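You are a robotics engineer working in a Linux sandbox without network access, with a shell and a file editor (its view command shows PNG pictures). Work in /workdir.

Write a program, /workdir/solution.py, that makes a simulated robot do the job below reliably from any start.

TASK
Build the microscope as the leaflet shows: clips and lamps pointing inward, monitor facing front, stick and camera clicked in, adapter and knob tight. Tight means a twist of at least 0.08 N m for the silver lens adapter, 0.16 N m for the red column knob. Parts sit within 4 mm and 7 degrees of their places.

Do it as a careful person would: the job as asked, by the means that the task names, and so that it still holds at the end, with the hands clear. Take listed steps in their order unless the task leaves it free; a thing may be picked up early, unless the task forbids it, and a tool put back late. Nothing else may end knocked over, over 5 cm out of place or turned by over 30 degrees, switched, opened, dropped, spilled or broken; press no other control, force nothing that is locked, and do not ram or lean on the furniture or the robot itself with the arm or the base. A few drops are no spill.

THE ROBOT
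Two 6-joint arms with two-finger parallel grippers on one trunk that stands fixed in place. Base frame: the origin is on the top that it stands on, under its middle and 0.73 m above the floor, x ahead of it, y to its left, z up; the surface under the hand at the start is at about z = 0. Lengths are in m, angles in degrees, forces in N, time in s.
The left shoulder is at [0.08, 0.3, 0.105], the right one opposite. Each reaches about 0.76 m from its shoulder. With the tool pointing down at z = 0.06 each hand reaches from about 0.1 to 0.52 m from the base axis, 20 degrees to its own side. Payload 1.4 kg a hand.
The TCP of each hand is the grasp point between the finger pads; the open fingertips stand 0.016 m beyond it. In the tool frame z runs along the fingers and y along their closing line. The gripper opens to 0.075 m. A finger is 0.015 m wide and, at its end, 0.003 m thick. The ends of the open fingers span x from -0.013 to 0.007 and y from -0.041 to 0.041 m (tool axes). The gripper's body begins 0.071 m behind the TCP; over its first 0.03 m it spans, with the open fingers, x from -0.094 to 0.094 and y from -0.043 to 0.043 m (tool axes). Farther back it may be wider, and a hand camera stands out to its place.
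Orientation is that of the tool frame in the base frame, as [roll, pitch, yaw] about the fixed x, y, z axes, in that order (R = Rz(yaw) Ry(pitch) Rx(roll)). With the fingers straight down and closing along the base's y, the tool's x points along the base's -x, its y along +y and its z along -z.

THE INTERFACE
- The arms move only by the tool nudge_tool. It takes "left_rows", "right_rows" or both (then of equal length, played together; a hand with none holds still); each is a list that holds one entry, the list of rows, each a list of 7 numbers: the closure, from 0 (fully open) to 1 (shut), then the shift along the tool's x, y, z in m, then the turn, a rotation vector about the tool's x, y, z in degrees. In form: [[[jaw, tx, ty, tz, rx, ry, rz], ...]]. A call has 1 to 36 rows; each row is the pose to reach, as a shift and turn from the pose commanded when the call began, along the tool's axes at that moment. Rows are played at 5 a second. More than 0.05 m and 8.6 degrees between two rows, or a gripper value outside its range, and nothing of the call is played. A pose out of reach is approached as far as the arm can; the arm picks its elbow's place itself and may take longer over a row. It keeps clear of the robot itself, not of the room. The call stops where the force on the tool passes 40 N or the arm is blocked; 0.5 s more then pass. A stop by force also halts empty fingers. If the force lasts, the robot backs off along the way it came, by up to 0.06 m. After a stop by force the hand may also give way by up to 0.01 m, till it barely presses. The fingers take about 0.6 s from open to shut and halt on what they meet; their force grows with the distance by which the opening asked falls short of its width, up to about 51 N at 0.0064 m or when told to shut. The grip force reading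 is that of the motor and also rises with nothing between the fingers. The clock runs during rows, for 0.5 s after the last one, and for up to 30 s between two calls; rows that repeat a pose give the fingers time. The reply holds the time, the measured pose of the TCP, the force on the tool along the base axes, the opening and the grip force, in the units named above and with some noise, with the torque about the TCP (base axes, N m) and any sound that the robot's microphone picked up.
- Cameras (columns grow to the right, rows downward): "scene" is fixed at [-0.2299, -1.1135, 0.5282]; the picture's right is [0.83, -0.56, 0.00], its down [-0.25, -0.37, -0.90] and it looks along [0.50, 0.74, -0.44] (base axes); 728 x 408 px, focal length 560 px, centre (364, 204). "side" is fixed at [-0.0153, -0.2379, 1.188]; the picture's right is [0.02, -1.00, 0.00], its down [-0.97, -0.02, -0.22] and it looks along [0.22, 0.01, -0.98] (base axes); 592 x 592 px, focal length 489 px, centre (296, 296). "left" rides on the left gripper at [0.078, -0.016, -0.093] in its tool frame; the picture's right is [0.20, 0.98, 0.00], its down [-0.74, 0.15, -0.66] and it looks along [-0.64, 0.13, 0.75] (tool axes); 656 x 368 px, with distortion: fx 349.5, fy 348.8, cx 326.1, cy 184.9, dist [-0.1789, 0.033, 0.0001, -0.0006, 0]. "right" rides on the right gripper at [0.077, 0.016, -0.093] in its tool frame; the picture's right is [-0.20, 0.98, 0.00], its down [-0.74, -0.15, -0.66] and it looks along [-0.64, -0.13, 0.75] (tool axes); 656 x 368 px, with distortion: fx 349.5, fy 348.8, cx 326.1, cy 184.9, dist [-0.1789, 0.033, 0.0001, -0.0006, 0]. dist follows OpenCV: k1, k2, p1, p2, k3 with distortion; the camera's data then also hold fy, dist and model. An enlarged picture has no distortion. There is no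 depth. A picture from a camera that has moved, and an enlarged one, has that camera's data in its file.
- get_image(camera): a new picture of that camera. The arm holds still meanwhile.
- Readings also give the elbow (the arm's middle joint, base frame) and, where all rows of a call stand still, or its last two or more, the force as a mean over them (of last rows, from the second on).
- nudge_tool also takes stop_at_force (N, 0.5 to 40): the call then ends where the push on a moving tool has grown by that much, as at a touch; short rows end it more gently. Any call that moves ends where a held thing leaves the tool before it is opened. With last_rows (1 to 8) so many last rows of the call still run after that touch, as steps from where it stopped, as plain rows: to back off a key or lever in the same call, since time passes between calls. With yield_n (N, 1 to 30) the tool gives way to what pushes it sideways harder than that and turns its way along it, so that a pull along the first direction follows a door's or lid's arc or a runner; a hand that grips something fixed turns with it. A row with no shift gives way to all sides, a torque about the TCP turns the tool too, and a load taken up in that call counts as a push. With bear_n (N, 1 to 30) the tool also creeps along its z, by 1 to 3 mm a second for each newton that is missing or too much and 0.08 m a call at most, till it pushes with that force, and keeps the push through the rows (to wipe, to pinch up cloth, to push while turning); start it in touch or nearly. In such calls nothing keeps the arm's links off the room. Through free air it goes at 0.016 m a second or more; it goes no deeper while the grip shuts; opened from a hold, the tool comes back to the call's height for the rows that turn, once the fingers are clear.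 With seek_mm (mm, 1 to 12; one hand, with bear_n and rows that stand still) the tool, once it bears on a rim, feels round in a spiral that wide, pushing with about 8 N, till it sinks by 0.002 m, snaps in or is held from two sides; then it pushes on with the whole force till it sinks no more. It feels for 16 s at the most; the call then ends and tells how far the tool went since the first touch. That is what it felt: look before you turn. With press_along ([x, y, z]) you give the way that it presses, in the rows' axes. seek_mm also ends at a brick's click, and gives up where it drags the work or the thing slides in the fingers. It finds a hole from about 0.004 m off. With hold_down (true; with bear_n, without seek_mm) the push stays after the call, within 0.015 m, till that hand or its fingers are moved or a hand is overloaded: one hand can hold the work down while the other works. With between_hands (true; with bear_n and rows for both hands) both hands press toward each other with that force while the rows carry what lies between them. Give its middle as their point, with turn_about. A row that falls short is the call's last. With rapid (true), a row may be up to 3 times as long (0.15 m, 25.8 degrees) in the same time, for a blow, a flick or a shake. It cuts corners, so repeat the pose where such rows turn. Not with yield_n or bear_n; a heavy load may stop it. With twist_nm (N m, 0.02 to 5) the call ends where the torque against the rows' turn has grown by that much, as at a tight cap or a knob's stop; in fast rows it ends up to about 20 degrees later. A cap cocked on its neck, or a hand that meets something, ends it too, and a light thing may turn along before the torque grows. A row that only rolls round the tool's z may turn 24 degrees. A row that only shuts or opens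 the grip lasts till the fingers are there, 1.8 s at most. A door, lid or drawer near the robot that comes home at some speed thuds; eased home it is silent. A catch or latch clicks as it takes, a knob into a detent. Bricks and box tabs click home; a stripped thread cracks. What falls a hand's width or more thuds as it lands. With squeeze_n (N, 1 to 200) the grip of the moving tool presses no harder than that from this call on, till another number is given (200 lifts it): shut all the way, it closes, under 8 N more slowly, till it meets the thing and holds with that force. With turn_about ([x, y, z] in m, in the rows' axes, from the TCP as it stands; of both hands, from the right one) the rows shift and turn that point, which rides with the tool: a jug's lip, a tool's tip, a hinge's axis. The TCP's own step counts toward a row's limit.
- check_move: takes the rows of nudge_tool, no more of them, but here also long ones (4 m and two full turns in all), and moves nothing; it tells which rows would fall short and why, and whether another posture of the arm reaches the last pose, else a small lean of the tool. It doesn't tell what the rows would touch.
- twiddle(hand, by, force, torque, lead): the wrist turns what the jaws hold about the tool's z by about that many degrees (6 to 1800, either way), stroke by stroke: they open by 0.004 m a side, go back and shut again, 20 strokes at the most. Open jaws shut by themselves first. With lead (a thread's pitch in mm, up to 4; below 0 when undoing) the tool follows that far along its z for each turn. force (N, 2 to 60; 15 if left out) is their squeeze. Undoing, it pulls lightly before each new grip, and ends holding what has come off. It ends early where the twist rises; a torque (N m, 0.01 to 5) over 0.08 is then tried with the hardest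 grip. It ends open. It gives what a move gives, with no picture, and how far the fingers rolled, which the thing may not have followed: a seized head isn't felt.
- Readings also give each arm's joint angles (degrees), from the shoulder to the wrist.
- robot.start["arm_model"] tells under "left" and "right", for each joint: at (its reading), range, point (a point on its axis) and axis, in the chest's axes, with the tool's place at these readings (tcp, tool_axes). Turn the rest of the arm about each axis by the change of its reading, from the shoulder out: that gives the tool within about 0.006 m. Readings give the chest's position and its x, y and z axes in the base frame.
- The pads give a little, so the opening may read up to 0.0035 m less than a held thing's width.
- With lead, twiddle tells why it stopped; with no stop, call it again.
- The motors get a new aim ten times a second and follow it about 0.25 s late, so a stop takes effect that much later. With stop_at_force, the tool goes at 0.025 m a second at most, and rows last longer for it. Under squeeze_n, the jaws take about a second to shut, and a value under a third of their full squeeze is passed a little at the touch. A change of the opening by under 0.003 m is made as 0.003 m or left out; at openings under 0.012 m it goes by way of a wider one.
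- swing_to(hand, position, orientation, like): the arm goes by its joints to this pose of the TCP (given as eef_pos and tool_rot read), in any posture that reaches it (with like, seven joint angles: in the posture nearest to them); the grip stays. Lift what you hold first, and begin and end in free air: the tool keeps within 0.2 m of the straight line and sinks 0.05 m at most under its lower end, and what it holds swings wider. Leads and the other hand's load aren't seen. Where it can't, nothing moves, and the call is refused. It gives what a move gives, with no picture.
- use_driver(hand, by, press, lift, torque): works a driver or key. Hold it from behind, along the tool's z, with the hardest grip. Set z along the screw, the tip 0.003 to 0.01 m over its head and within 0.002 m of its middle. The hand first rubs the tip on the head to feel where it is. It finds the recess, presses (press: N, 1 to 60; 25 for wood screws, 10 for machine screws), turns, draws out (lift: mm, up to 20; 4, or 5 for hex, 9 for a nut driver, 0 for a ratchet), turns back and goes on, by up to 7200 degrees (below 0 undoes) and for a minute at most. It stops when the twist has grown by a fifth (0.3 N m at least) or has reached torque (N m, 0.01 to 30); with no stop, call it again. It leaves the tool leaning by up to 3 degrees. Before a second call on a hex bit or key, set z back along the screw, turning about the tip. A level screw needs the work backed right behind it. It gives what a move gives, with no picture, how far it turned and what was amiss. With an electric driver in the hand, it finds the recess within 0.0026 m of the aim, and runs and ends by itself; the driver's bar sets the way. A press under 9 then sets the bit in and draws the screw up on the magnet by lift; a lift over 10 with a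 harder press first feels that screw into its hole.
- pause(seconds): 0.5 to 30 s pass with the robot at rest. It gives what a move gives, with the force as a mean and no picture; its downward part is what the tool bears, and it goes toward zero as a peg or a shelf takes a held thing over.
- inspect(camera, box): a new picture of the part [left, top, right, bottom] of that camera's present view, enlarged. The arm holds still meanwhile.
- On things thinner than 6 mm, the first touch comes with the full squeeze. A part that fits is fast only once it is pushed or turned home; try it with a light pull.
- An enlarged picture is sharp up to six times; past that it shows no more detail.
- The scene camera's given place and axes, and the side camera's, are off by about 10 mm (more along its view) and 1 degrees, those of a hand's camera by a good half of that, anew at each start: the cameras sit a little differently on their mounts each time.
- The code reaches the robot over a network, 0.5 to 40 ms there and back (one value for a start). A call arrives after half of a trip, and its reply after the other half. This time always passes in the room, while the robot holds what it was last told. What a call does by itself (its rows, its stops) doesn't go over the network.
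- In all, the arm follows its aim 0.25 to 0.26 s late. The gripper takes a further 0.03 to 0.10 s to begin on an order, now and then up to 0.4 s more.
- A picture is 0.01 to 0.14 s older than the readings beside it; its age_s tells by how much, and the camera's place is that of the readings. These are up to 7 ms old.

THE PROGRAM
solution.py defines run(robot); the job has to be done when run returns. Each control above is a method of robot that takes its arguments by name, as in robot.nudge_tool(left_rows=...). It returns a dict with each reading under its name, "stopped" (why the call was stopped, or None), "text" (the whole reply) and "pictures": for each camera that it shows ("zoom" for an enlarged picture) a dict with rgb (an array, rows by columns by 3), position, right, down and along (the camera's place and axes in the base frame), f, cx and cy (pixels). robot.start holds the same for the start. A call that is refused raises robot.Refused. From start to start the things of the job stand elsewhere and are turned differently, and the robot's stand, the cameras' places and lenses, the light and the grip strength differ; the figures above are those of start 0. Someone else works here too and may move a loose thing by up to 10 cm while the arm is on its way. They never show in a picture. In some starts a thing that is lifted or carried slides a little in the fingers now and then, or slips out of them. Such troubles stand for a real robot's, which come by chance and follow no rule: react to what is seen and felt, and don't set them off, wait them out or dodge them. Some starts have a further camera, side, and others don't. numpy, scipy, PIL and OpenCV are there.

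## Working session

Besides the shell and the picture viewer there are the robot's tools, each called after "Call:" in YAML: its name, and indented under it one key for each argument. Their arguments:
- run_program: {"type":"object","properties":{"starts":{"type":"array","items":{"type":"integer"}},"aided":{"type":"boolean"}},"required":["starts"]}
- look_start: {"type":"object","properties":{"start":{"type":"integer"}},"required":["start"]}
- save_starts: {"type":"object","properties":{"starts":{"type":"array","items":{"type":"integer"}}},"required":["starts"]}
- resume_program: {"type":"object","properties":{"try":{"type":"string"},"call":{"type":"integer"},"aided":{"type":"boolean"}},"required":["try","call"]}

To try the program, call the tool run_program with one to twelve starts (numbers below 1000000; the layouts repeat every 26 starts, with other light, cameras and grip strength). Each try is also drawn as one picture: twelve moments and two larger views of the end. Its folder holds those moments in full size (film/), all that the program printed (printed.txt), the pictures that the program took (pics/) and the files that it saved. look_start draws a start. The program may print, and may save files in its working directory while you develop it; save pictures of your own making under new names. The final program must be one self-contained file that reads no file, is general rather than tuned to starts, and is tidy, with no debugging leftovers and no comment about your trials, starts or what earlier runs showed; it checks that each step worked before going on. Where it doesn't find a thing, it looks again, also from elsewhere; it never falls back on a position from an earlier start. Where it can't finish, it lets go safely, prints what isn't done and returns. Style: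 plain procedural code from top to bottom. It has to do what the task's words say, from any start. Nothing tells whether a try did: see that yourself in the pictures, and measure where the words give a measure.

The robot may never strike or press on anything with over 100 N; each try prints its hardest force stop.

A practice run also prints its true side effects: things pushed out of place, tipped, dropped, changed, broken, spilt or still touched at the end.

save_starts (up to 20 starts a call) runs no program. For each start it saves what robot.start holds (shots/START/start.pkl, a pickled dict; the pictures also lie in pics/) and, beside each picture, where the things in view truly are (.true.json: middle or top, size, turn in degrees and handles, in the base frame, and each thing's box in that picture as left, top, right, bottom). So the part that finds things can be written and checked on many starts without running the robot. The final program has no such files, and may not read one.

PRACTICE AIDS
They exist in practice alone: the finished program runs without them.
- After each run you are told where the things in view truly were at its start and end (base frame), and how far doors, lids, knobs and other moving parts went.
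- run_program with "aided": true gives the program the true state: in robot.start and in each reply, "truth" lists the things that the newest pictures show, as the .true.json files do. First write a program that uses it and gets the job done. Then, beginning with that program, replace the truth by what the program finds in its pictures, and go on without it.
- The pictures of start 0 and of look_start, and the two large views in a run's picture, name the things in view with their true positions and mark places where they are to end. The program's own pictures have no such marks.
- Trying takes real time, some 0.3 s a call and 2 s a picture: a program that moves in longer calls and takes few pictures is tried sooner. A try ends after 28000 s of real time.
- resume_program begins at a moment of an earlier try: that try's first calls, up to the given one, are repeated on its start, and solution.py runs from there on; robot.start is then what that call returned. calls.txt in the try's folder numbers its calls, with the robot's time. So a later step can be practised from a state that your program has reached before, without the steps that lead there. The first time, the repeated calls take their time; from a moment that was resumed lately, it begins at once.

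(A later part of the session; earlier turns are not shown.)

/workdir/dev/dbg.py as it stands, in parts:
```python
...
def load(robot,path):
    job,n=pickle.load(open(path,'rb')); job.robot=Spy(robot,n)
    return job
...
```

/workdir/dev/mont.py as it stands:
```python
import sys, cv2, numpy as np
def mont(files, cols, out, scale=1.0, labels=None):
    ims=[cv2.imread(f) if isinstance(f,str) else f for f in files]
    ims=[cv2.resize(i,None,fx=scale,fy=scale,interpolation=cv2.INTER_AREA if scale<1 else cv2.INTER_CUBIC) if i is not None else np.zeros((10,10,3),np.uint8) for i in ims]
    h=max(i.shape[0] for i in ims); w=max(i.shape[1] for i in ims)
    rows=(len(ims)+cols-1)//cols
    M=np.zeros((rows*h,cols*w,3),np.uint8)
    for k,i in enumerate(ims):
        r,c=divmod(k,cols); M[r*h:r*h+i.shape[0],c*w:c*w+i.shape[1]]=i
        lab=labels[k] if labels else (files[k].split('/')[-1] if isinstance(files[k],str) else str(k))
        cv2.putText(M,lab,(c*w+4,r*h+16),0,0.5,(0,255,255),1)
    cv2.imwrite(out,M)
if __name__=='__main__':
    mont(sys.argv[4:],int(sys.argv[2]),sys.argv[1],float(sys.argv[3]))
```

Call:
run_program:
  starts: [4,5,20,1]
  aided: true

```text
start 4: the program ran to its end; ended at 1756 s after 1033 calls; force stops 0; side effects: none; picture: runs/028_start4/film.png
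truly, at the start (base frame, m): blue stage plate middle [0.173, -0.135, 0.005], turned -68.0 degrees; stage clip middle [0.199, 0.019, 0.007], turned -80.0 degrees; spot lamp middle [0.339, -0.015, 0.051], turned -12.0 degrees; stage clip middle [0.252, 0.021, 0.007], turned -98.0 degrees; spot lamp middle [0.327, -0.073, 0.051], turned -12.0 degrees; long column sleeve middle [0.395, -0.144, 0.039], turned -95.0 degrees; short column sleeve middle [0.398, -0.048, 0.023], turned -76.0 degrees; focus arm middle [0.176, -0.51, 0.014], turned -84.0 degrees; zoom lens middle [0.162, -0.602, 0.046], turned -78.0 degrees; grey monitor bracket middle [0.375, -0.567, 0.011], turned -88.0 degrees; small monitor middle [0.509, -0.594, 0.045], turned -62.0 degrees; red memory stick middle [0.305, -0.128, 0.031], turned -102.0 degrees; silver lens adapter middle [0.17, -0.693, 0.012], turned -96.0 degrees; blue camera middle [0.278, -0.598, 0.021], turned -122.0 degrees; red column knob middle [0.335, -0.693, 0.009], turned -117.0 degrees; white dock middle [0.36, 0.295, 0.026], turned -90.0 degrees
truly, at the end (base frame, m): blue stage plate middle [0.24, -0.32, 0.025], turned 90.0 degrees; stage clip middle [0.239, -0.286, 0.037], turned -94.0 degrees; spot lamp middle [0.24, -0.389, 0.053], turned 90.0 degrees; stage clip middle [0.238, -0.353, 0.037], turned 96.0 degrees; spot lamp middle [0.24, -0.251, 0.053], turned -90.0 degrees; long column sleeve middle [0.333, -0.32, 0.059], turned -90.0 degrees; short column sleeve middle [0.333, -0.32, 0.149], turned -90.0 degrees; focus arm middle [0.283, -0.32, 0.111], turned -90.0 degrees; zoom lens middle [0.239, -0.319, 0.112], turned 158.0 degrees; grey monitor bracket middle [0.331, -0.385, 0.182], turned -91.0 degrees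; small monitor middle [0.33, -0.414, 0.216], turned -91.0 degrees; red memory stick middle [0.317, -0.258, 0.033], turned -90.0 degrees; silver lens adapter middle [0.238, -0.319, 0.164], turned 123.0 degrees; blue camera middle [0.238, -0.32, 0.189], turned -145.0 degrees; red column knob middle [0.333, -0.32, 0.198], turned -13.0 degrees; white dock middle [0.36, 0.445, 0.026], turned -90.0 degrees
base [ 264.96 -319.35    0.      0.      0.      0.37]
[362] >> Fitting the focus arm: no free way was found.
[372] found again focus arm [ 226. -504.    1.    0.   -0.    7.] err=[0.6 1.3 0.9] tilt=[-0. -0.] yaw=0.5
[712] >> Fitting the bracket: the arm met something on its way.
[722] found again bracket [ 360. -501.   -0.   -0.   -0.  -59.] err=[ 1.   0.7 -0. ] tilt=[-0.1  0.1] yaw=-0.1
[1032] >> The microscope is built.
real s 2627 in calls 2457 cpu 142 MB 639

start 5: the program ran to its end; ended at 1282 s after 631 calls; force stops 0; side effects: none; picture: runs/028_start5/film.png
truly, at the start (base frame, m): blue stage plate middle [0.239, -0.052, 0.005], turned -115.0 degrees; stage clip middle [0.315, -0.026, 0.007], turned -84.0 degrees; spot lamp middle [0.385, -0.008, 0.051], turned -1.0 degrees; stage clip middle [0.218, 0.074, 0.007], turned -63.0 degrees; spot lamp middle [0.384, -0.068, 0.051], turned -1.0 degrees; long column sleeve middle [0.431, -0.137, 0.039], turned -96.0 degrees; short column sleeve middle [0.438, 0.037, 0.023], turned -105.0 degrees; focus arm middle [0.243, -0.434, 0.014], turned -98.0 degrees; zoom lens middle [0.191, -0.536, 0.046], turned -70.0 degrees; grey monitor bracket middle [0.548, -0.409, 0.011], turned -92.0 degrees; small monitor middle [0.532, -0.579, 0.045], turned -56.0 degrees; red memory stick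 middle [0.373, -0.126, 0.031], turned -91.0 degrees; silver lens adapter middle [0.268, -0.636, 0.012], turned -79.0 degrees; blue camera middle [0.274, -0.517, 0.021], turned -85.0 degrees; red column knob middle [0.35, -0.529, 0.009], turned -106.0 degrees; white dock middle [0.41, 0.345, 0.026], turned -90.0 degrees
truly, at the end (base frame, m): blue stage plate middle [0.293, -0.269, 0.025], turned -90.0 degrees; stage clip middle [0.291, -0.236, 0.037], turned -101.0 degrees; spot lamp middle [0.293, -0.339, 0.053], turned 90.0 degrees; stage clip middle [0.293, -0.303, 0.037], turned 91.0 degrees; spot lamp middle [0.294, -0.201, 0.053], turned -90.0 degrees; long column sleeve middle [0.387, -0.27, 0.059], turned -90.0 degrees; short column sleeve middle [0.387, -0.27, 0.15], turned 180.0 degrees; focus arm middle [0.337, -0.27, 0.111], turned -90.0 degrees; zoom lens middle [0.293, -0.27, 0.112], turned -5.0 degrees; grey monitor bracket middle [0.55, -0.421, 0.011], turned -94.0 degrees; small monitor middle [0.532, -0.579, 0.045], turned -56.0 degrees; red memory stick middle [0.371, -0.208, 0.033], turned -90.0 degrees; silver lens adapter middle [0.292, -0.27, 0.164], turned 9.0 degrees; blue camera middle [0.291, -0.269, 0.19], turned 64.0 degrees; red column knob middle [0.35, -0.529, 0.009], turned -106.0 degrees; white dock middle [0.41, 0.495, 0.026], turned -90.0 degrees
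base [ 314.33 -270.42    0.      0.      0.      0.  ]
[553] >> Fitting the short sleeve: the short sleeve is not where it was.
[561] found again short sleeve [414.  96.  -0.   0.  -0. -14.] err=[-0.7  0.3 -0.4] tilt=[-0.  -0.1] yaw=0.1
[611] >> Fitting the bracket: the arm met something on its way.
[621] found again bracket [ 554. -357.   -1.    0.   -0.  -94.] err=[-1.  -0.4 -0.8] tilt=[-0.1 -0. ] yaw=-0.0
[621] >> Fitting the bracket: no grasp leads the bracket to its seat.
[622] >> Fitting the bracket: no grasp leads the bracket to its seat.
[623] >> Fitting the bracket: no grasp leads the bracket to its seat.
[624] >> Fitting the bracket: no grasp leads the bracket to its seat.
[625] >> Fitting the bracket: no grasp leads the bracket to its seat.
[626] >> Fitting the bracket: no grasp leads the bracket to its seat.
[627] >> Fitting the bracket: no grasp leads the bracket to its seat.
[628] >> Stopped: the bracket could not be fitted. Not fitted: bracket, knob, monitor.
real s 1726 in calls 1389 cpu 306 MB 559

start 20: the program ran to its end; ended at 1649 s after 988 calls; force stops 0; side effects: none; picture: runs/028_start20/film.png
truly, at the start (base frame, m): blue stage plate middle [0.222, 0.127, 0.005], turned -63.0 degrees; stage clip middle [0.202, 0.25, 0.007], turned -125.0 degrees; spot lamp middle [0.342, 0.242, 0.051], turned 5.0 degrees; stage clip middle [0.396, 0.116, 0.007], turned -90.0 degrees; spot lamp middle [0.347, 0.183, 0.051], turned 5.0 degrees; long column sleeve middle [0.455, 0.085, 0.039], turned -73.0 degrees; short column sleeve middle [0.445, 0.152, 0.023], turned -62.0 degrees; focus arm middle [0.273, -0.249, 0.014], turned -109.0 degrees; zoom lens middle [0.197, -0.34, 0.046], turned -78.0 degrees; grey monitor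 bracket middle [0.406, -0.3, 0.011], turned -96.0 degrees; small monitor middle [0.574, -0.4, 0.045], turned -80.0 degrees; red memory stick middle [0.341, 0.124, 0.031], turned -85.0 degrees; silver lens adapter middle [0.257, -0.417, 0.012], turned -109.0 degrees; blue camera middle [0.262, -0.336, 0.021], turned -92.0 degrees; red column knob middle [0.377, -0.452, 0.009], turned -64.0 degrees; black divider middle [0.397, 0.402, 0.036], turned 0.0 degrees
truly, at the end (base frame, m): blue stage plate middle [0.291, -0.07, 0.025], turned -90.0 degrees; stage clip middle [0.291, -0.104, 0.037], turned 90.0 degrees; spot lamp middle [0.291, -0.139, 0.053], turned 90.0 degrees; stage clip middle [0.291, -0.037, 0.037], turned -91.0 degrees; spot lamp middle [0.291, -0.001, 0.053], turned -90.0 degrees; long column sleeve middle [0.384, -0.07, 0.059], turned 0.0 degrees; short column sleeve middle [0.383, -0.07, 0.149], turned 180.0 degrees; focus arm middle [0.334, -0.07, 0.111], turned -90.0 degrees; zoom lens middle [0.291, -0.07, 0.112], turned -88.0 degrees; grey monitor bracket middle [0.384, -0.135, 0.182], turned -90.0 degrees; small monitor middle [0.383, -0.163, 0.217], turned -90.0 degrees; red memory stick middle [0.367, -0.008, 0.033], turned -91.0 degrees; silver lens adapter middle [0.289, -0.071, 0.164], turned -52.0 degrees; blue camera middle [0.289, -0.071, 0.189], turned 41.0 degrees; red column knob middle [0.383, -0.07, 0.198], turned 87.0 degrees; red scrap tray middle [0.2, -0.73, 0.012], turned -90.0 degrees
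base [314.59 -69.8    0.     0.     0.    -0.05]
[124] >> Fitting the plate: the arm met something on its way.
[135] found again plate [221. 126.   0.  -0.   0. -63.] err=[-0.4 -0.4  0.1] tilt=[0.1 0.1] yaw=0.1
[600] >> Fitting the short sleeve: the short sleeve is not where it was.
[610] found again short sleeve [429. 236.  -1.  -0.   0.  26.] err=[-0.3  1.8 -0.6] tilt=[0. 0.] yaw=0.7
[985] >> The microscope is built.
real s 2296 in calls 2136 cpu 132 MB 563

start 1: the program ran to its end; ended at 2200 s after 1415 calls; force stops 0; side effects: none; picture: runs/028_start1/film.png
truly, at the start (base frame, m): blue stage plate middle [0.196, 0.399, 0.005], turned -76.0 degrees; stage clip middle [0.095, 0.445, 0.007], turned -80.0 degrees; spot lamp middle [0.302, 0.516, 0.051], turned 13.0 degrees; stage clip middle [0.144, 0.508, 0.007], turned -120.0 degrees; spot lamp middle [0.316, 0.458, 0.051], turned 14.0 degrees; long column sleeve middle [0.414, 0.306, 0.039], turned -112.0 degrees; short column sleeve middle [0.405, 0.449, 0.023], turned -61.0 degrees; focus arm middle [0.199, -0.021, 0.014], turned -91.0 degrees; zoom lens middle [0.189, -0.095, 0.046], turned -69.0 degrees; grey monitor bracket middle [0.375, -0.023, 0.011], turned -77.0 degrees; small monitor middle [0.498, -0.21, 0.045], turned -100.0 degrees; red memory stick middle [0.319, 0.399, 0.031], turned -76.0 degrees; silver lens adapter middle [0.292, -0.229, 0.012], turned -86.0 degrees; blue camera middle [0.282, -0.113, 0.021], turned -89.0 degrees; red column knob middle [0.206, -0.177, 0.009], turned -111.0 degrees; black divider middle [0.219, 0.652, 0.036], turned 0.0 degrees
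truly, at the end (base frame, m): blue stage plate middle [0.241, 0.18, 0.025], turned -90.0 degrees; stage clip middle [0.241, 0.213, 0.037], turned -92.0 degrees; spot lamp middle [0.241, 0.111, 0.053], turned 90.0 degrees; stage clip middle [0.237, 0.146, 0.037], turned 113.0 degrees; spot lamp middle [0.241, 0.249, 0.053], turned -90.0 degrees; long column sleeve middle [0.335, 0.179, 0.059], turned -90.0 degrees; short column sleeve middle [0.334, 0.179, 0.149], turned -90.0 degrees; focus arm middle [0.285, 0.179, 0.111], turned -90.0 degrees; zoom lens middle [0.241, 0.18, 0.112], turned -84.0 degrees; grey monitor bracket middle [0.332, 0.115, 0.182], turned -92.0 degrees; small monitor middle [0.331, 0.085, 0.217], turned -92.0 degrees; red memory stick middle [0.318, 0.241, 0.033], turned -90.0 degrees; silver lens adapter middle [0.24, 0.18, 0.164], turned -169.0 degrees; blue camera middle [0.239, 0.179, 0.189], turned -32.0 degrees; red column knob middle [0.334, 0.179, 0.197], turned -74.0 degrees; black divider middle [0.219, 0.652, 0.036], turned 0.0 degrees
base [264.77 179.64   0.     0.     0.     0.01]
[428] >> Fitting the stick: the arm met something on its way.
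[494] >> Fitting the stick: the arm met something on its way.
[638] >> Fitting the stick: the stick does not go in.
[1412] >> The microscope is built.
real s 3106 in calls 2941 cpu 147 MB 676
```

View /workdir/runs/028_start4/film.png

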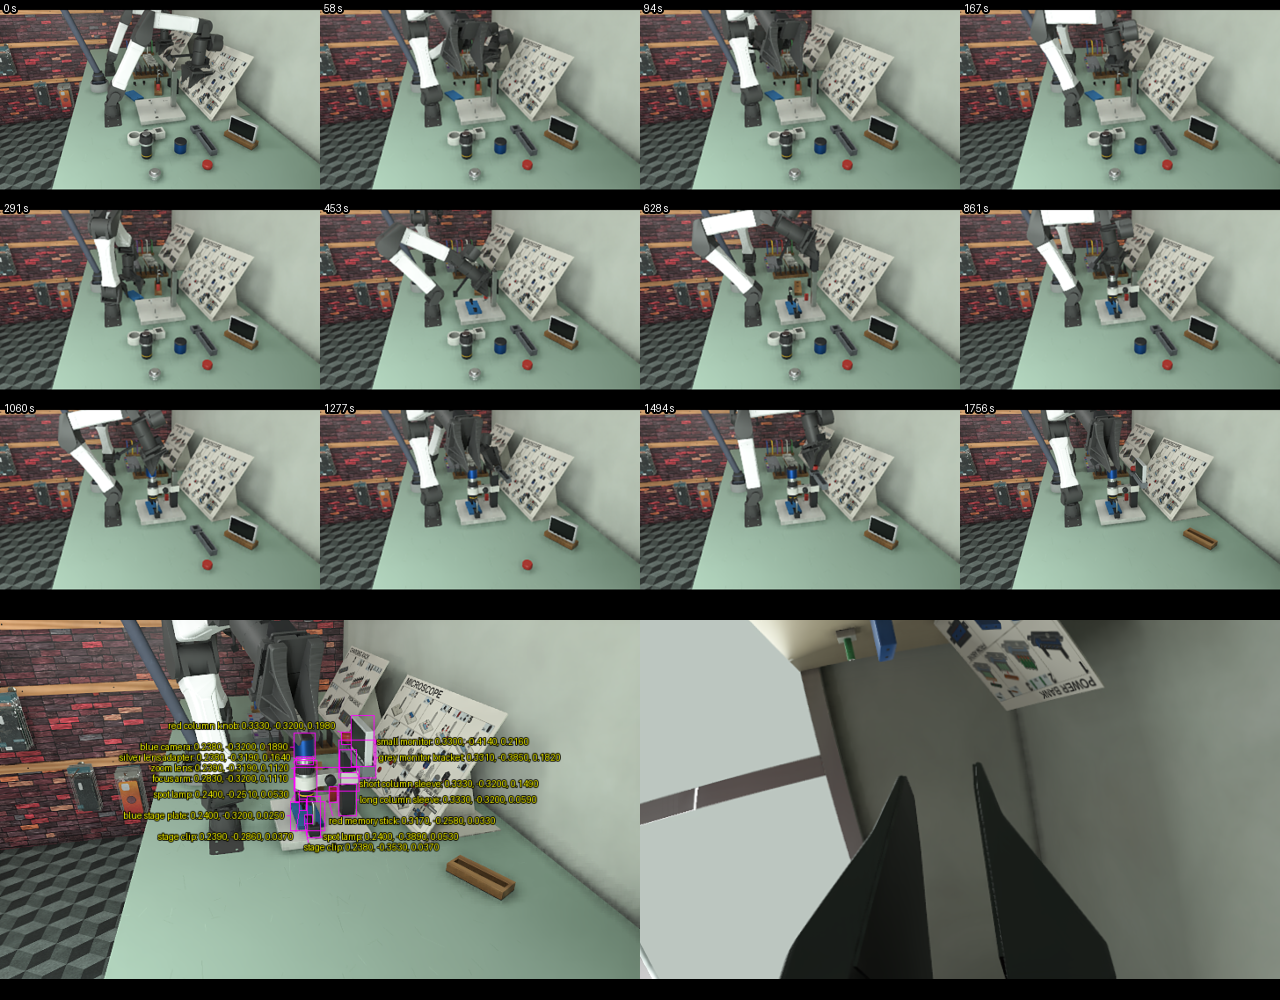

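```bash
cd /workdir/runs; for s in 4 5 20 1; do echo "#### $s"; grep -E "=====|PLAN|GAP|>>|engage|slide_home|click_in|screw|stroke|clear_view" 028_start$s/log.txt | cut -c1-130 | sed 's/^ *//' | tr -s ' ' > /tmp/s$s.txt; done; cat /tmp/s4.txt; cat 028_start4/printed.txt | tail -5
```

```text
#### 4
#### 5
#### 20
#### 1
===== plate 244.3 289
[109] PLAN plate 0.00 r+0
[135] engage True [-0.5 -1.8 -8.9 -0.3 -0.3 -0.6]
[137] slide_home True [-0.3 -1.5 -0.3 -0.2 -0.6 -0.6]
[142] GAP plate 0.25 err=[-0. 0.5 -0. ] tilt=[0. 0.] yaw=1.4
===== clip 322.6 362
[142] PLAN first clip 0.07 r+12
[159] engage True [ -0.7 0.7 -10. 0. 0. -1.1]
[161] slide_home True [-0.4 0.3 -0.3 -0.1 0.1 -1.2]
[166] GAP first clip 0.18 err=[ 0.5 0.1 -0. ] tilt=[0. 0.] yaw=1.4
===== clip 357.4 406
[166] PLAN second clip 0.10 r+30
[187] engage True [-1.2 2.1 -8.4 0.6 0.8 -1.3]
[189] slide_home True [-0.7 1.2 0.3 0.8 0.9 -1.3]
[194] GAP second clip 0.2 err=[-0.1 0.9 -0. ] tilt=[0. 0.] yaw=-1.6
===== stick 398.0 464
[194] PLAN stick 0.06 r+48
[216] engage True [-2.2 1.2 -4. -0.2 0.3 -1.1]
[223] click_in False
[239] engage True [-1.7 -0.3 -4.2 0.7 0.7 -1.2]
[246] click_in False
[255] clear_view left ('stick', 'base') 0.3
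[266] engage True [-1.1 -0.8 -2.1 0.1 0.4 -1.2]
[268] click_in True
[273] GAP stick 0.15 err=[-0.4 1. -0. ] tilt=[0. 0.] yaw=1.4
===== lamp 525.7 647
[273] PLAN first lamp 0.01 r+6
[293] engage True [-1.4 -0.3 -5.5 -0.5 -0.1 -0.9]
[295] slide_home True [-0.2 0.6 1.6 -0.6 -0.4 -0.6]
[300] GAP first lamp 0.17 err=[-0.6 1. -0. ] tilt=[0. 0.] yaw=0.4
===== lamp 559.5 697
[300] PLAN second lamp 0.00 r+0
[325] engage True [-0.3 2.7 -5.5 0.9 0.7 -1.3]
[327] slide_home True [ 0.6 2.1 -0.5 0.9 0.6 -1.3]
[332] GAP second lamp 0.23 err=[ 0.7 1. -0. ] tilt=[0. 0.] yaw=1.4
===== long sleeve 600.9 760
[332] PLAN long sleeve 0.07 r+60
[351] engage True [ -0.9 -0.6 -18.4 -0.2 3.1 -1.4]
[356] slide_home True [-2. -1.6 -0.3 -0.1 1.6 -1.3]
[361] GAP long sleeve 0.25 err=[ 0.6 1.1 -0. ] tilt=[0. 0.] yaw=0.4
===== focus arm 657.5 857
[361] PLAN focus arm 0.05 r+42
[362] >> Fitting the focus arm: no free way was found.
[372] PLAN focus arm 0.05 r+42
[391] engage True [ 1. -1. -13.8 -0.6 1.8 -0.9]
[393] slide_home True [ 1.3 -1.9 -0.6 -0.7 1.7 -0.8]
[398] GAP focus arm 0.37 err=[-0.1 1.1 1.4] tilt=[-1.8 -0. ] yaw=0.4
===== lens 727.6 945
[398] PLAN lens 0.03 r+24
[429] engage False [-0.8 -0.5 -2.2 -0.1 1.1 -0.8]
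[436] engage True [-1.4 -1.1 -3.6 -0.1 1.3 -1.4]
[438] slide_home True [-0.7 -1.2 0.3 -0.1 1. -1.3]
[443] GAP lens 0.13 err=[1.5 0.5 0.5] tilt=[-1.8 -0. ] yaw=0.0
===== adapter 793.1 1059
[443] PLAN adapter 0.02 r+18
[470] engage True [-3.4 1.1 -1.6 0.6 1.4 -1.1]
[470] stroke (np.int64(55), np.int64(-70))
[582] screw True [ -3.3 0.2 -2.8 1.7 0.6 -55.8]
[587] GAP adapter 0.17 err=[-0.2 0.5 0.4] tilt=[-1.8 -0. ] yaw=0.0
===== camera 1024.0 1422
[587] PLAN camera 0.03 r+24
[607] engage True [-3.6 0.7 -3.6 0.7 0.7 -0.8]
[614] click_in False
[633] engage False [-6.6 1.2 -2. -0.2 1. -0.9]
[642] clear_view left ('camera', 'adapter') 0.44
[652] engage True [-2.5 0.8 -4. 0. 1. -1.2]
[656] click_in True
[661] GAP camera 0.15 err=[ 0.3 0.5 -0.3] tilt=[-1.8 -0. ] yaw=0.0
===== short sleeve 1137.9 1589
[661] PLAN short sleeve 0.10 r+24
[685] engage True [ 0.7 -0.9 -10.2 1. 1.7 -1.1]
[690] slide_home True [ 0.9 -0.3 -0.5 0.7 0.2 -1.1]
[695] GAP short sleeve 0.9 err=[-0.4 1.1 -0.4] tilt=[0. 0.] yaw=0.4
===== bracket 1186.9 1652
[695] PLAN bracket 0.58 r-12>l+72
[712] >> Fitting the bracket: the arm met something on its way.
[722] PLAN bracket 0.59 r+0>l+90
[752] PLAN bracket 0.00 l+90
[764] engage True [ 0.2 -1.8 -5.4 0.1 -0. -0.3]
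[766] slide_home True [-0.2 -1.9 -1.1 1.5 0.4 -0.7]
[770] clear_view left ('bracket', 'base') 0.28
[773] GAP bracket 0.46 err=[0.6 1.6 3.8] tilt=[ 0. -2.5] yaw=0.4
===== knob 1320.3 1820
[773] PLAN knob 0.03 r+24
[802] engage False [-2.1 1.8 1.2 0.9 0.3 -1.4]
[814] engage True [-1.3 -0.5 -5.1 0.3 0.3 -0.9]
[814] stroke (np.int64(35), np.int64(-75))
[993] screw True [-3.3 -1.1 -1.6 -0.8 0.1 7. ]
[997] clear_view right ('knob', 'base') 0.16
[1000] GAP knob 0.22 err=[ 0.6 1.1 -0. ] tilt=[0. 0.] yaw=0.0
===== monitor 1708.7 2561
[1000] PLAN monitor 0.52 r+36
[1022] engage True [ -1.2 1.5 -13.3 0.8 2.1 -0.8]
[1024] slide_home True [-0.9 0.8 0.6 0.7 1.7 -0.6]
[1029] clear_view right ('monitor', 'bracket') 0.35
[1032] GAP monitor 0.29 err=[ 4.2 1.8 -2.3] tilt=[ 0. -2.5] yaw=1.4
[1032] >> The microscope is built.
[372] found again focus arm [ 226. -504.    1.    0.   -0.    7.] err=[0.6 1.3 0.9] tilt=[-0. -0.] yaw=0.5
[712] >> Fitting the bracket: the arm met something on its way.
[722] found again bracket [ 360. -501.   -0.   -0.   -0.  -59.] err=[ 1.   0.7 -0. ] tilt=[-0.1  0.1] yaw=-0.1
[1032] >> The microscope is built.
real s 2627 in calls 2457 cpu 142 MB 639
```

```bash
cd /workdir/dev; cat > track.py <<'E'
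"""track.py run [name]: changes of true poses between pictures"""
import pickle,sys,numpy as np
run=sys.argv[1]; key=sys.argv[2]; L=pickle.load(open(f'/workdir/runs/{run}/log.pkl','rb')); known=[]
lo,hi=(int(sys.argv[3]),int(sys.argv[4])) if len(sys.argv)>4 else (0,1e9)
for n,k,kw,r in L:
    for t in r.get('truth') or []:
        if key in t['name']:
            c=np.array(t['centre'])*1000
            same=[o for o in known if o[0]==t['name'] and np.linalg.norm(o[1]-c)<1.6 and abs((o[2]-t['yaw']+180)%360-180)<1.6]
            if not same:
                known.append((t['name'],c,t['yaw']))
                if lo<=n<=hi: print(n,t['name'],c.round(0),'yaw',t['yaw'],'tilt',t['tilt'])
E
for s in 4 5 1; do echo "## $s"; python3 track.py 028_start$s clip 150 2000 | awk '$0 ~ / 3[67]\.\]/' | tail -12; grep -E "PLAN" ../runs/028_start$s/log.txt | tr -s ' \n' ' '; echo; done
```

```text
## 4
159 stage clip [ 239. -286.   37.] yaw -92.0 tilt 1
188 stage clip [ 240. -354.   37.] yaw 92.0 tilt 1
490 stage clip [ 239. -353.   37.] yaw 94.0 tilt 0
498 stage clip [ 240. -287.   37.] yaw -94.0 tilt 0
516 stage clip [ 239. -353.   37.] yaw 96.0 tilt 0
767 stage clip [ 239. -285.   37.] yaw -94.0 tilt 0
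 [109] PLAN plate 0.00 r+0 [142] PLAN first clip 0.07 r+12 [166] PLAN second clip 0.10 r+30 [194] PLAN stick 0.06 r+48 [273] PLAN first lamp 0.01 r+6 [300] PLAN second lamp 0.00 r+0 [332] PLAN long sleeve 0.07 r+60 [361] PLAN focus arm 0.05 r+42 [372] PLAN focus arm 0.05 r+42 [398] PLAN lens 0.03 r+24 [443] PLAN adapter 0.02 r+18 [587] PLAN camera 0.03 r+24 [661] PLAN short sleeve 0.10 r+24 [695] PLAN bracket 0.58 r-12>l+72 [722] PLAN bracket 0.59 r+0>l+90 [752] PLAN bracket 0.00 l+90 [773] PLAN knob 0.03 r+24 [1000] PLAN monitor 0.52 r+36 
## 5
161 stage clip [ 290. -236.   37.] yaw -92.0 tilt 1
189 stage clip [ 290. -304.   37.] yaw 87.0 tilt 1
466 stage clip [ 291. -237.   37.] yaw -94.0 tilt 0
547 stage clip [ 291. -236.   37.] yaw -99.0 tilt 1
547 stage clip [ 293. -304.   37.] yaw 91.0 tilt 0
548 stage clip [ 291. -236.   37.] yaw -101.0 tilt 0
 [110] PLAN plate 0.00 r+0 [142] PLAN second clip 0.00 r+0 [167] PLAN first clip 0.06 r+0 [195] PLAN stick 0.06 r+48 [230] PLAN first lamp 0.02 r+6 [262] PLAN second lamp 0.01 r+6 [286] PLAN long sleeve 0.07 r+60 [320] PLAN focus arm 0.05 r+42 [352] PLAN lens 0.02 r+18 [382] PLAN adapter 0.01 r+12 [518] PLAN camera 0.02 r+18 [550] PLAN short sleeve 0.10 r+24 [561] PLAN short sleeve 0.10 r+24 [593] PLAN bracket 1.55 r-6>l+72 [621] PLAN bracket inf l+102 [622] PLAN bracket inf l+102 [623] PLAN bracket inf l+102 [624] PLAN bracket inf l+102 [625] PLAN bracket inf l+102 [626] PLAN bracket inf l+102 [627] PLAN bracket inf l+102 
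## 1
159 stage clip [ 95. 443.  37.] yaw -80.0 tilt 0
171 stage clip [240. 214.  37.] yaw -91.0 tilt 1
209 stage clip [235. 146.  37.] yaw 112.0 tilt 0
984 stage clip [237. 146.  37.] yaw 113.0 tilt 0
 [117] PLAN plate 0.00 l+0 [148] PLAN first clip 0.00 l+0 [177] PLAN second clip 0.02 l+18 [211] PLAN stick 0.06 l+48 [429] PLAN stick 0.22 l+42 [639] PLAN stick 0.22 l+42 [772] PLAN first lamp 0.01 l+12 [802] PLAN second lamp 0.16 l-24 [832] PLAN long sleeve 0.07 l+60 [843] PLAN long sleeve 0.00 l+58 [859] PLAN focus arm 0.15 l+42 [901] PLAN lens 0.02 l+18 [930] PLAN adapter 0.04 l+30 [1059] PLAN camera 0.02 l+18 [1094] PLAN short sleeve 0.10 l+24 [1124] PLAN bracket 0.34 l+36 [1151] PLAN knob 0.03 l+24 [1368] PLAN monitor 0.05 r+42 
```

```bash
cd /workdir/runs; show(){ awk -v a=$2 -v b=$3 'match($0,/\[[0-9]+\]/){n=substr($0,RSTART+1,RLENGTH-2)+0} n>=a&&n<=b' $1/log.txt | sed 's/^ *//' | tr -s ' ' | cut -c1-170; }; echo "## 5"; show 028_start5 528 550; echo "## 1"; show 028_start1 177 211; cat > /workdir/dev/show.sh <<'E'
#!/bin/bash
awk -v a=$2 -v b=$3 'match($0,/\[[0-9]+\]/){n=substr($0,RSTART+1,RLENGTH-2)+0} n>=a&&n<=b' /workdir/runs/$1/log.txt | sed 's/^ *//' | tr -s ' ' | cut -c1-170
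E
chmod +x /workdir/dev/show.sh
```

```text
## 5
[528] r camera 0.42 d=[-0.4 1.4 0.6 0.1 -0.1 0. ] err=[-1.1 0.3 1.2] tilt=[ 0.2 -0.6] yaw=0.0
[528] r camera 0.47 d=[-0.2 2.7 1. 0.6 -0.1 0. ] err=[-0.9 1.7 1.6] tilt=[ 0.2 -1.1] yaw=0.0
[528] load True [ 1.6 -0.4 -0.4 -0.1 -0. 0. ]
[528] saved held10
[530] r camera 0.75 d=[-0.3 -1.1 -0.7 -0.1 0.2 0. ] err=[ 1.2 -0.3 0.8] tilt=[-2.2 0.3] yaw=0.0
[530] r camera 0.75 d=[-0.4 -1.1 -0.7 -0.1 0.2 0. ] err=[ 1.2 -0.2 0.8] tilt=[-2.2 0.3] yaw=0.0
[530] load True [ 0.8 -0.3 0.6 0.2 -0.2 -0.1]
[531] r adapter 0.63 d=[ 0.4 -1.4 1.7 0. -0. 0. ] err=[-0.9 -0.4 2.2] tilt=[-1.7 -0. ] yaw=0.0
[534] r camera 0.75 d=[-0.3 -0. -0.2 -0.1 0.2 0. ] err=[0.8 0.2 1.1] tilt=[-1.5 0.1] yaw=0.0
[534] r camera 0.75 d=[-0.3 -0. -0.2 -0.1 0.2 0. ] err=[0.8 0.2 1.1] tilt=[-1.5 0.1] yaw=0.0
[534] load True [ 0.8 -0.2 0.7 0.2 -0.2 -0.1]
[535] r adapter 0.63 d=[ 0.2 -1.6 2. 0. -0. 0. ] err=[-0.6 -0.4 2.4] tilt=[-1.8 -0. ] yaw=0.0
[537] wiped [-2.9 0.4 6.3 -0.3 1. -1. ] [-2.0, -1.3, -2.4] q [ 6. -13. 9. -12. -7. -22.]
[540] wiped [-0.2 0.3 5.5 -0.3 0.2 -0.9] [-0.9, 0.3, -0.9] q [ 6. -13. 9. -13. -6. -22.]
[541] engage True [-0.7 -0.8 -9.1 -0.7 1.6 -1.1]
[542] press 10 r tool [ 284.88 -271.38 193.07] q [ 6. -12. 10. -13. -6. -22.] F [0.5, -0.1, 9.9] M [-0.01, -0.19, 0.0] open 40.9 t 931.0
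[543] press 14 r tool [ 284.7 -271.68 192.05] q [ 6. -12. 10. -13. -6. -22.] F [-0.1, -0.2, 13.1] M [0.02, -0.2, 0.0] open 40.9 t 932.3
[544] press 18 r tool [ 284.33 -271.06 191.24] q [ 6. -12. 10. -13. -6. -22.] F [-0.7, -0.2, 16.7] M [0.04, -0.23, 0.02] open 40.9 t 933.6
[545] heard: snap
[545] press 22 r tool [ 284.58 -271.45 188.6 ] q [ 6. -11. 10. -13. -6. -22.] F [-0.2, -0.1, 18.1] M [0.09, -0.44, 0.04] open 40.9 t 935.0
[545] click_in True
[548] heard: pop
[549] r adapter 0.35 d=[-0.6 -1.6 1.2 -0.2 0. -0. ] err=[-2.1 -0.1 1.7] tilt=[-2. -0.] yaw=0.0
[550] r camera 0.78 d=[-1.2 -1.8 0.4 0.5 -0.2 0. ] err=[ 0.4 -1.2 0.4] tilt=[-1.4 -0. ] yaw=0.0
[550] on parent camera [-1.2 -1.8 0.4 0.5 -0.2 0. ]
[550] GAP camera 0.72 err=[-3.3 -1.4 -1.3] tilt=[-1.8 -0. ] yaw=0.0
===== short sleeve 939.0 1298
[550] saved before11
[550] PLAN short sleeve 0.10 r+24
## 1
[177] l first clip 0.60 d=[-0.2 0.2 -0.4 0.2 -0. -0.3] err=[-0.8 -0.3 -0.2] tilt=[-0.1 0. ] yaw=0.7
[177] l first clip 0.62 d=[-0.4 0.3 -0.8 0.5 0.2 -0.8] err=[-0.7 -0.1 -0.5] tilt=[-0.4 -0.2] yaw=0.2
[177] on parent first clip [-0.2 0.2 -0.4 0.2 -0. -0.3]
[177] GAP first clip 0.18 err=[-0.4 0.2 -0. ] tilt=[0. 0.] yaw=1.0
===== clip 372.7 405
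[177] saved before2
[177] PLAN second clip 0.02 l+18
[180] l second clip 0.60 d=[-0.4 -0.6 -0.2 0. -0. 0.6] err=[ 0.1 0.2 -0.4] tilt=[0. 0.] yaw=0.2
[182] l second clip 0.66 d=[ 0.1 0.5 -0.2 0. 0. -0.2] err=[ 0.4 -0.2 -0.6] tilt=[0. 0.] yaw=-0.1
[191] l second clip 0.65 d=[ 0. -0.2 1.6 -0. -0.4 0. ] err=[-0. -1.3 0.8] tilt=[0.4 0.4] yaw=-0.0
[191] l second clip 0.65 d=[ 1.1 -0.1 2.2 0. -0. 0. ] err=[-0.4 -2.2 1.4] tilt=[0.2 0.1] yaw=-0.0
[191] load True [-0.6 0.2 -1.5 -0. 0.4 -0. ]
[191] close_on l tool [147.85 514.01 17.88] q [ 69. -10. 49. -56. 2. 9.] F [-0.7, -1.4, -0.2] M [-0.06, -0.02, 0.02] open 13.9 t 388.4
[193] l second clip 0.53 d=[ 0.7 -0.3 0.4 -0. -0.6 0. ] err=[-0.1 -2.2 1. ] tilt=[0.9 1.2] yaw=-0.0
[193] l second clip 0.50 d=[ 1.2 -0.2 0.7 -0. -1. 0. ] err=[-0.3 -2.7 1.3] tilt=[1.1 1.6] yaw=-0.0
[193] load True [-0.2 0.3 -2.1 -0. 1. -0. ]
[193] saved held2
[195] l second clip 0.69 d=[ 0.1 0.1 -0.4 0.1 1.1 0.1] err=[-1.1 0. 0.8] tilt=[-0.3 1. ] yaw=-0.6
[195] l second clip 0.68 d=[-1. -0. -0.9 0. 2.2 0. ] err=[-0.9 -1.1 0.2] tilt=[-0.4 2.1] yaw=-0.7
[195] load True [ 0.3 -0.1 -1.8 0.1 -0.1 -0.1]
[196] l base 0.48 d=[-0.7 -0.5 -0.5 -0. 0.1 -0. ] 
[200] l second clip 0.70 d=[-0.1 0.2 0.6 0.1 -0.1 0.2] err=[-0.7 0.4 0.5] tilt=[ 0. -0.2] yaw=0.0
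[200] l second clip 0.70 d=[-0.1 0.2 0.6 0.1 -0.1 0.2] err=[-0.7 0.4 0.5] tilt=[ 0. -0.2] yaw=0.0
[200] load True [-0. -0.2 -2.4 0. 0. -0.2]
[201] l base 0.49 d=[-0.4 -0.3 0.4 -0.1 0. -0. ] 
[203] wiped [-1. 1. 1.9 0.4 0.1 -1.4] [-2.8, 2.7, -2.4] q [-40. -9. 40. -42. 14. 50.]
[204] engage True [-1.2 1.1 -9.8 0.7 0.4 -1.6]
[205] to -1.5 [-0.9 0.9 0.3 0.7 0.4 -1.5] [1.3, 0.3, 6.4]
[206] slide_home True [-0.9 1.3 -0. 0.7 0.4 -1.5]
[210] l base 0.55 d=[ 0.2 0.4 -0.2 -0.1 0.1 0.1] 
[211] l second clip 0.46 d=[-0.3 0.2 0. -0.1 -0. -0. ] err=[ 0.7 -0.8 -0. ] tilt=[0.1 0.1] yaw=-21.9
[211] l second clip 0.48 d=[-0.6 0.2 -0.2 -0. 0.1 -1.6] err=[ 0.7 -1. -0.2] tilt=[0.1 0.2] yaw=-23.4
[211] on parent second clip [-0.3 0.2 0. -0.1 -0. -0. ]
[211] GAP second clip 0.14 err=[ 0.5 -0.8 -0. ] tilt=[0. 0.] yaw=-22.0
===== stick 414.1 462
[211] saved before3
[211] PLAN stick 0.06 l+48
```

```bash
cd /workdir/dev; cat > calls.py <<'E'
"""calls.py run lo hi keys...: raw calls with truth"""
import pickle,sys,numpy as np
run=sys.argv[1]; lo,hi=int(sys.argv[2]),int(sys.argv[3]); L=pickle.load(open(f'/workdir/runs/{run}/log.pkl','rb'))
for n,k,kw,r in L:
    if lo<=n<=hi:
        h='left' if 'left_rows' in kw or kw.get('camera')=='left' else 'right'
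        if k=='nudge_tool':
            rows=np.array(kw[h+'_rows'][0]); print(n,h[0],len(rows),'rows last',(rows[-1]*[1,1000,1000,1000,1,1,1]).round(1),'pos',(np.array(r[h+'_eef_pos'])*1000).round(1),r[h+'_tool_rot'],'F',r[h+'_contact_force'],'op',r[h+'_opening'],r.get('stopped') or '',r.get('heard') or '','t',r['time_s'])
        else: print(n,k)
        s=' | '.join(f"{t['name'].split()[-1]} {(np.array(t['centre'])*1000).round(1)} y{t['yaw']:.0f} t{t['tilt']}" for key in sys.argv[4:] for t in r.get('truth') or [] if key in t['name'])
        if s: print('      ',s)
E
python3 calls.py 028_start5 541 551 camera adapter "zoom" plate; python3 calls.py 028_start1 204 210 clip; python3 mont.py /tmp/m.jpg 2 1 ../runs/028_start1/fits/0211_* ../runs/028_start1/fits/0177_* ../runs/028_start1/fits/0200_*  ../runs/028_start1/fits/0210_*
```

```text
541 r 4 rows last [ 1.   9.6  4.2  5.8 -1.2  3.   0.1] pos [ 285.7 -270.2  193.2] [178.3, 17.1, -151.6] F [1.8, 1.3, 1.1] op 0.0409   t 929.6
       camera [ 288. -269.  190.] y34 t1 | adapter [ 289. -270.  164.] y-11 t2 | lens [ 291. -270.  112.] y-26 t2 | plate [ 291. -270.   25.] y-90 t0
542 r 4 rows last [ 1.   8.7  1.5  9.8 -1.3  3.6  0.6] pos [ 285.5 -270.2  191.7] [178.2, 16.7, -151.7] F [0.5, -0.1, 9.9] op 0.0409   t 931.0
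       camera [ 288. -269.  189.] y34 t1 | adapter [ 289. -270.  163.] y-11 t2 | lens [ 291. -270.  111.] y-26 t2 | plate [ 291. -270.   25.] y-90 t0
543 r 4 rows last [ 1.   5.8  0.8  5.6 -0.7  2.3  0.4] pos [ 285.3 -270.5  190.7] [178.1, 16.4, -151.8] F [-0.1, -0.2, 13.1] op 0.0409   t 932.3
       camera [ 288. -269.  188.] y34 t1 | adapter [ 289. -270.  163.] y-11 t2 | lens [ 291. -270.  111.] y-26 t2 | plate [ 291. -270.   25.] y-90 t0
544 r 4 rows last [ 1.   5.5  0.7  5.  -0.6  2.2  0.3] pos [ 284.9 -269.9  189.9] [178.1, 16.1, -151.7] F [-0.7, -0.2, 16.7] op 0.0409   t 933.6
       camera [ 288. -269.  188.] y34 t1 | adapter [ 289. -269.  163.] y-11 t2 | lens [ 291. -270.  111.] y-26 t2 | plate [ 291. -270.   25.] y-90 t0
545 r 4 rows last [ 1.   5.   1.2  4.8 -0.6  2.1  0.1] pos [ 285.1 -270.3  187.3] [178.0, 15.4, -151.8] F [-0.2, -0.1, 18.1] op 0.0409  snap t 935.0
       camera [ 288. -269.  187.] y34 t1 | adapter [ 289. -269.  163.] y-11 t2 | lens [ 291. -270.  111.] y-26 t2 | plate [ 291. -270.   25.] y-90 t0
546 r 4 rows last [  1.  -25.9  -6.7 -24.7   3.8  -9.7  -1.4] pos [ 286.3 -270.   191.4] [178.4, 16.5, -151.8] F [-2.1, -0.9, 3.2] op 0.0409   t 936.3
       camera [ 289. -269.  188.] y34 t1 | adapter [ 289. -269.  164.] y-11 t2 | lens [ 291. -270.  112.] y-25 t2 | plate [ 291. -270.   25.] y-90 t0
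547 r 3 rows last [0.3 0.  0.  0.  0.  0.  0. ] pos [ 286.8 -271.3  190.9] [178.4, 16.3, -151.8] F [-1.7, 0.3, 0.9] op 0.0519   t 937.6
       camera [ 291. -268.  193.] y42 t1 | adapter [ 292. -268.  168.] y-3 t1 | lens [ 293. -267.  116.] y-18 t1 | plate [ 293. -269.   25.] y-90 t0
548 r 4 rows last [  0.3  -4.    0.4 -40.7   0.2  -1.8  -0.5] pos [ 279.  -274.9  225.7] [178.8, 16.6, -151.4] F [-1.7, -0.7, -3.3] op 0.0519  pop t 939.0
       camera [ 292. -271.  191.] y61 t3 | adapter [ 292. -270.  164.] y9 t2 | lens [ 293. -270.  112.] y-5 t2 | plate [ 293. -269.   25.] y-90 t0
549 inspect
       camera [ 291. -270.  190.] y62 t2 | adapter [ 292. -270.  164.] y9 t2 | lens [ 293. -270.  112.] y-5 t2 | plate [ 293. -269.   25.] y-90 t0
550 inspect
       camera [ 291. -269.  190.] y64 t2 | adapter [ 292. -270.  164.] y9 t2 | lens [ 293. -270.  112.] y-5 t2 | plate [ 293. -269.   25.] y-90 t0
551 r 3 rows last [0.4 0.  0.  0.  0.  0.  0. ] pos [ 279.1 -274.9  225.8] [178.6, 16.7, -151.5] F [-1.3, 1.5, -1.8] op 0.0459   t 941.3
       camera [ 291. -269.  190.] y64 t2 | adapter [ 292. -270.  164.] y9 t2 | lens [ 293. -270.  112.] y-5 t2 | plate [ 293. -269.   25.] y-90 t0
204 l 4 rows last [ 1.   8.8 -5.   7.9  1.3  1.6 -0.5] pos [235.5 136.5  48.3] [-178.4, 18.8, 90.5] F [2.7, -0.2, 5.8] op 0.0139   t 407.9
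       clip [240. 213.  37.] y-91 t0 | clip [240. 147.  37.] y89 t0
205 l 1 rows last [ 1.  -6.7  7.1 -0.7 -1.7 -1.5  0.6] pos [235.8 136.3  48.4] [-178.4, 18.8, 90.6] F [1.3, 0.3, 6.4] op 0.0139   t 408.9
       clip [240. 213.  37.] y-91 t0 | clip [240. 147.  37.] y89 t0
206 l 4 rows last [ 1.   5.8 -4.5  2.4  1.2  1.3 -0.5] pos [235.8 136.7  48.1] [-178.4, 18.8, 90.6] F [-1.3, 0.9, 5.4] op 0.0139   t 410.2
       clip [240. 213.  37.] y-91 t0 | clip [240. 146.  37.] y89 t0
207 l 4 rows last [ 1.  -4.2  2.9 -4.4 -0.9 -0.8  0.3] pos [236.2 136.9  48.4] [-178.4, 18.8, 90.7] F [-0.8, -0.9, 3.8] op 0.0139   t 411.5
       clip [240. 213.  37.] y-91 t0 | clip [240. 146.  37.] y89 t0
208 l 3 rows last [0.7 0.  0.  0.  0.  0.  0. ] pos [233.3 137.1  48.3] [-177.7, 18.8, 90.9] F [-0.8, -0.5, 3.3] op 0.0246   t 412.8
       clip [240. 213.  37.] y-91 t0 | clip [240. 146.  37.] y89 t0
209 l 4 rows last [  0.7  -4.4  -0.  -40.8  -0.2  -1.2   0.3] pos [232.2 149.4  78.1] [-177.2, 18.0, 90.7] F [0.0, -0.8, -1.0] op 0.0249   t 414.1
       clip [240. 213.  37.] y-91 t0 | clip [235. 146.  37.] y112 t0
210 inspect
       clip [240. 213.  37.] y-91 t0 | clip [235. 146.  37.] y112 t0
```

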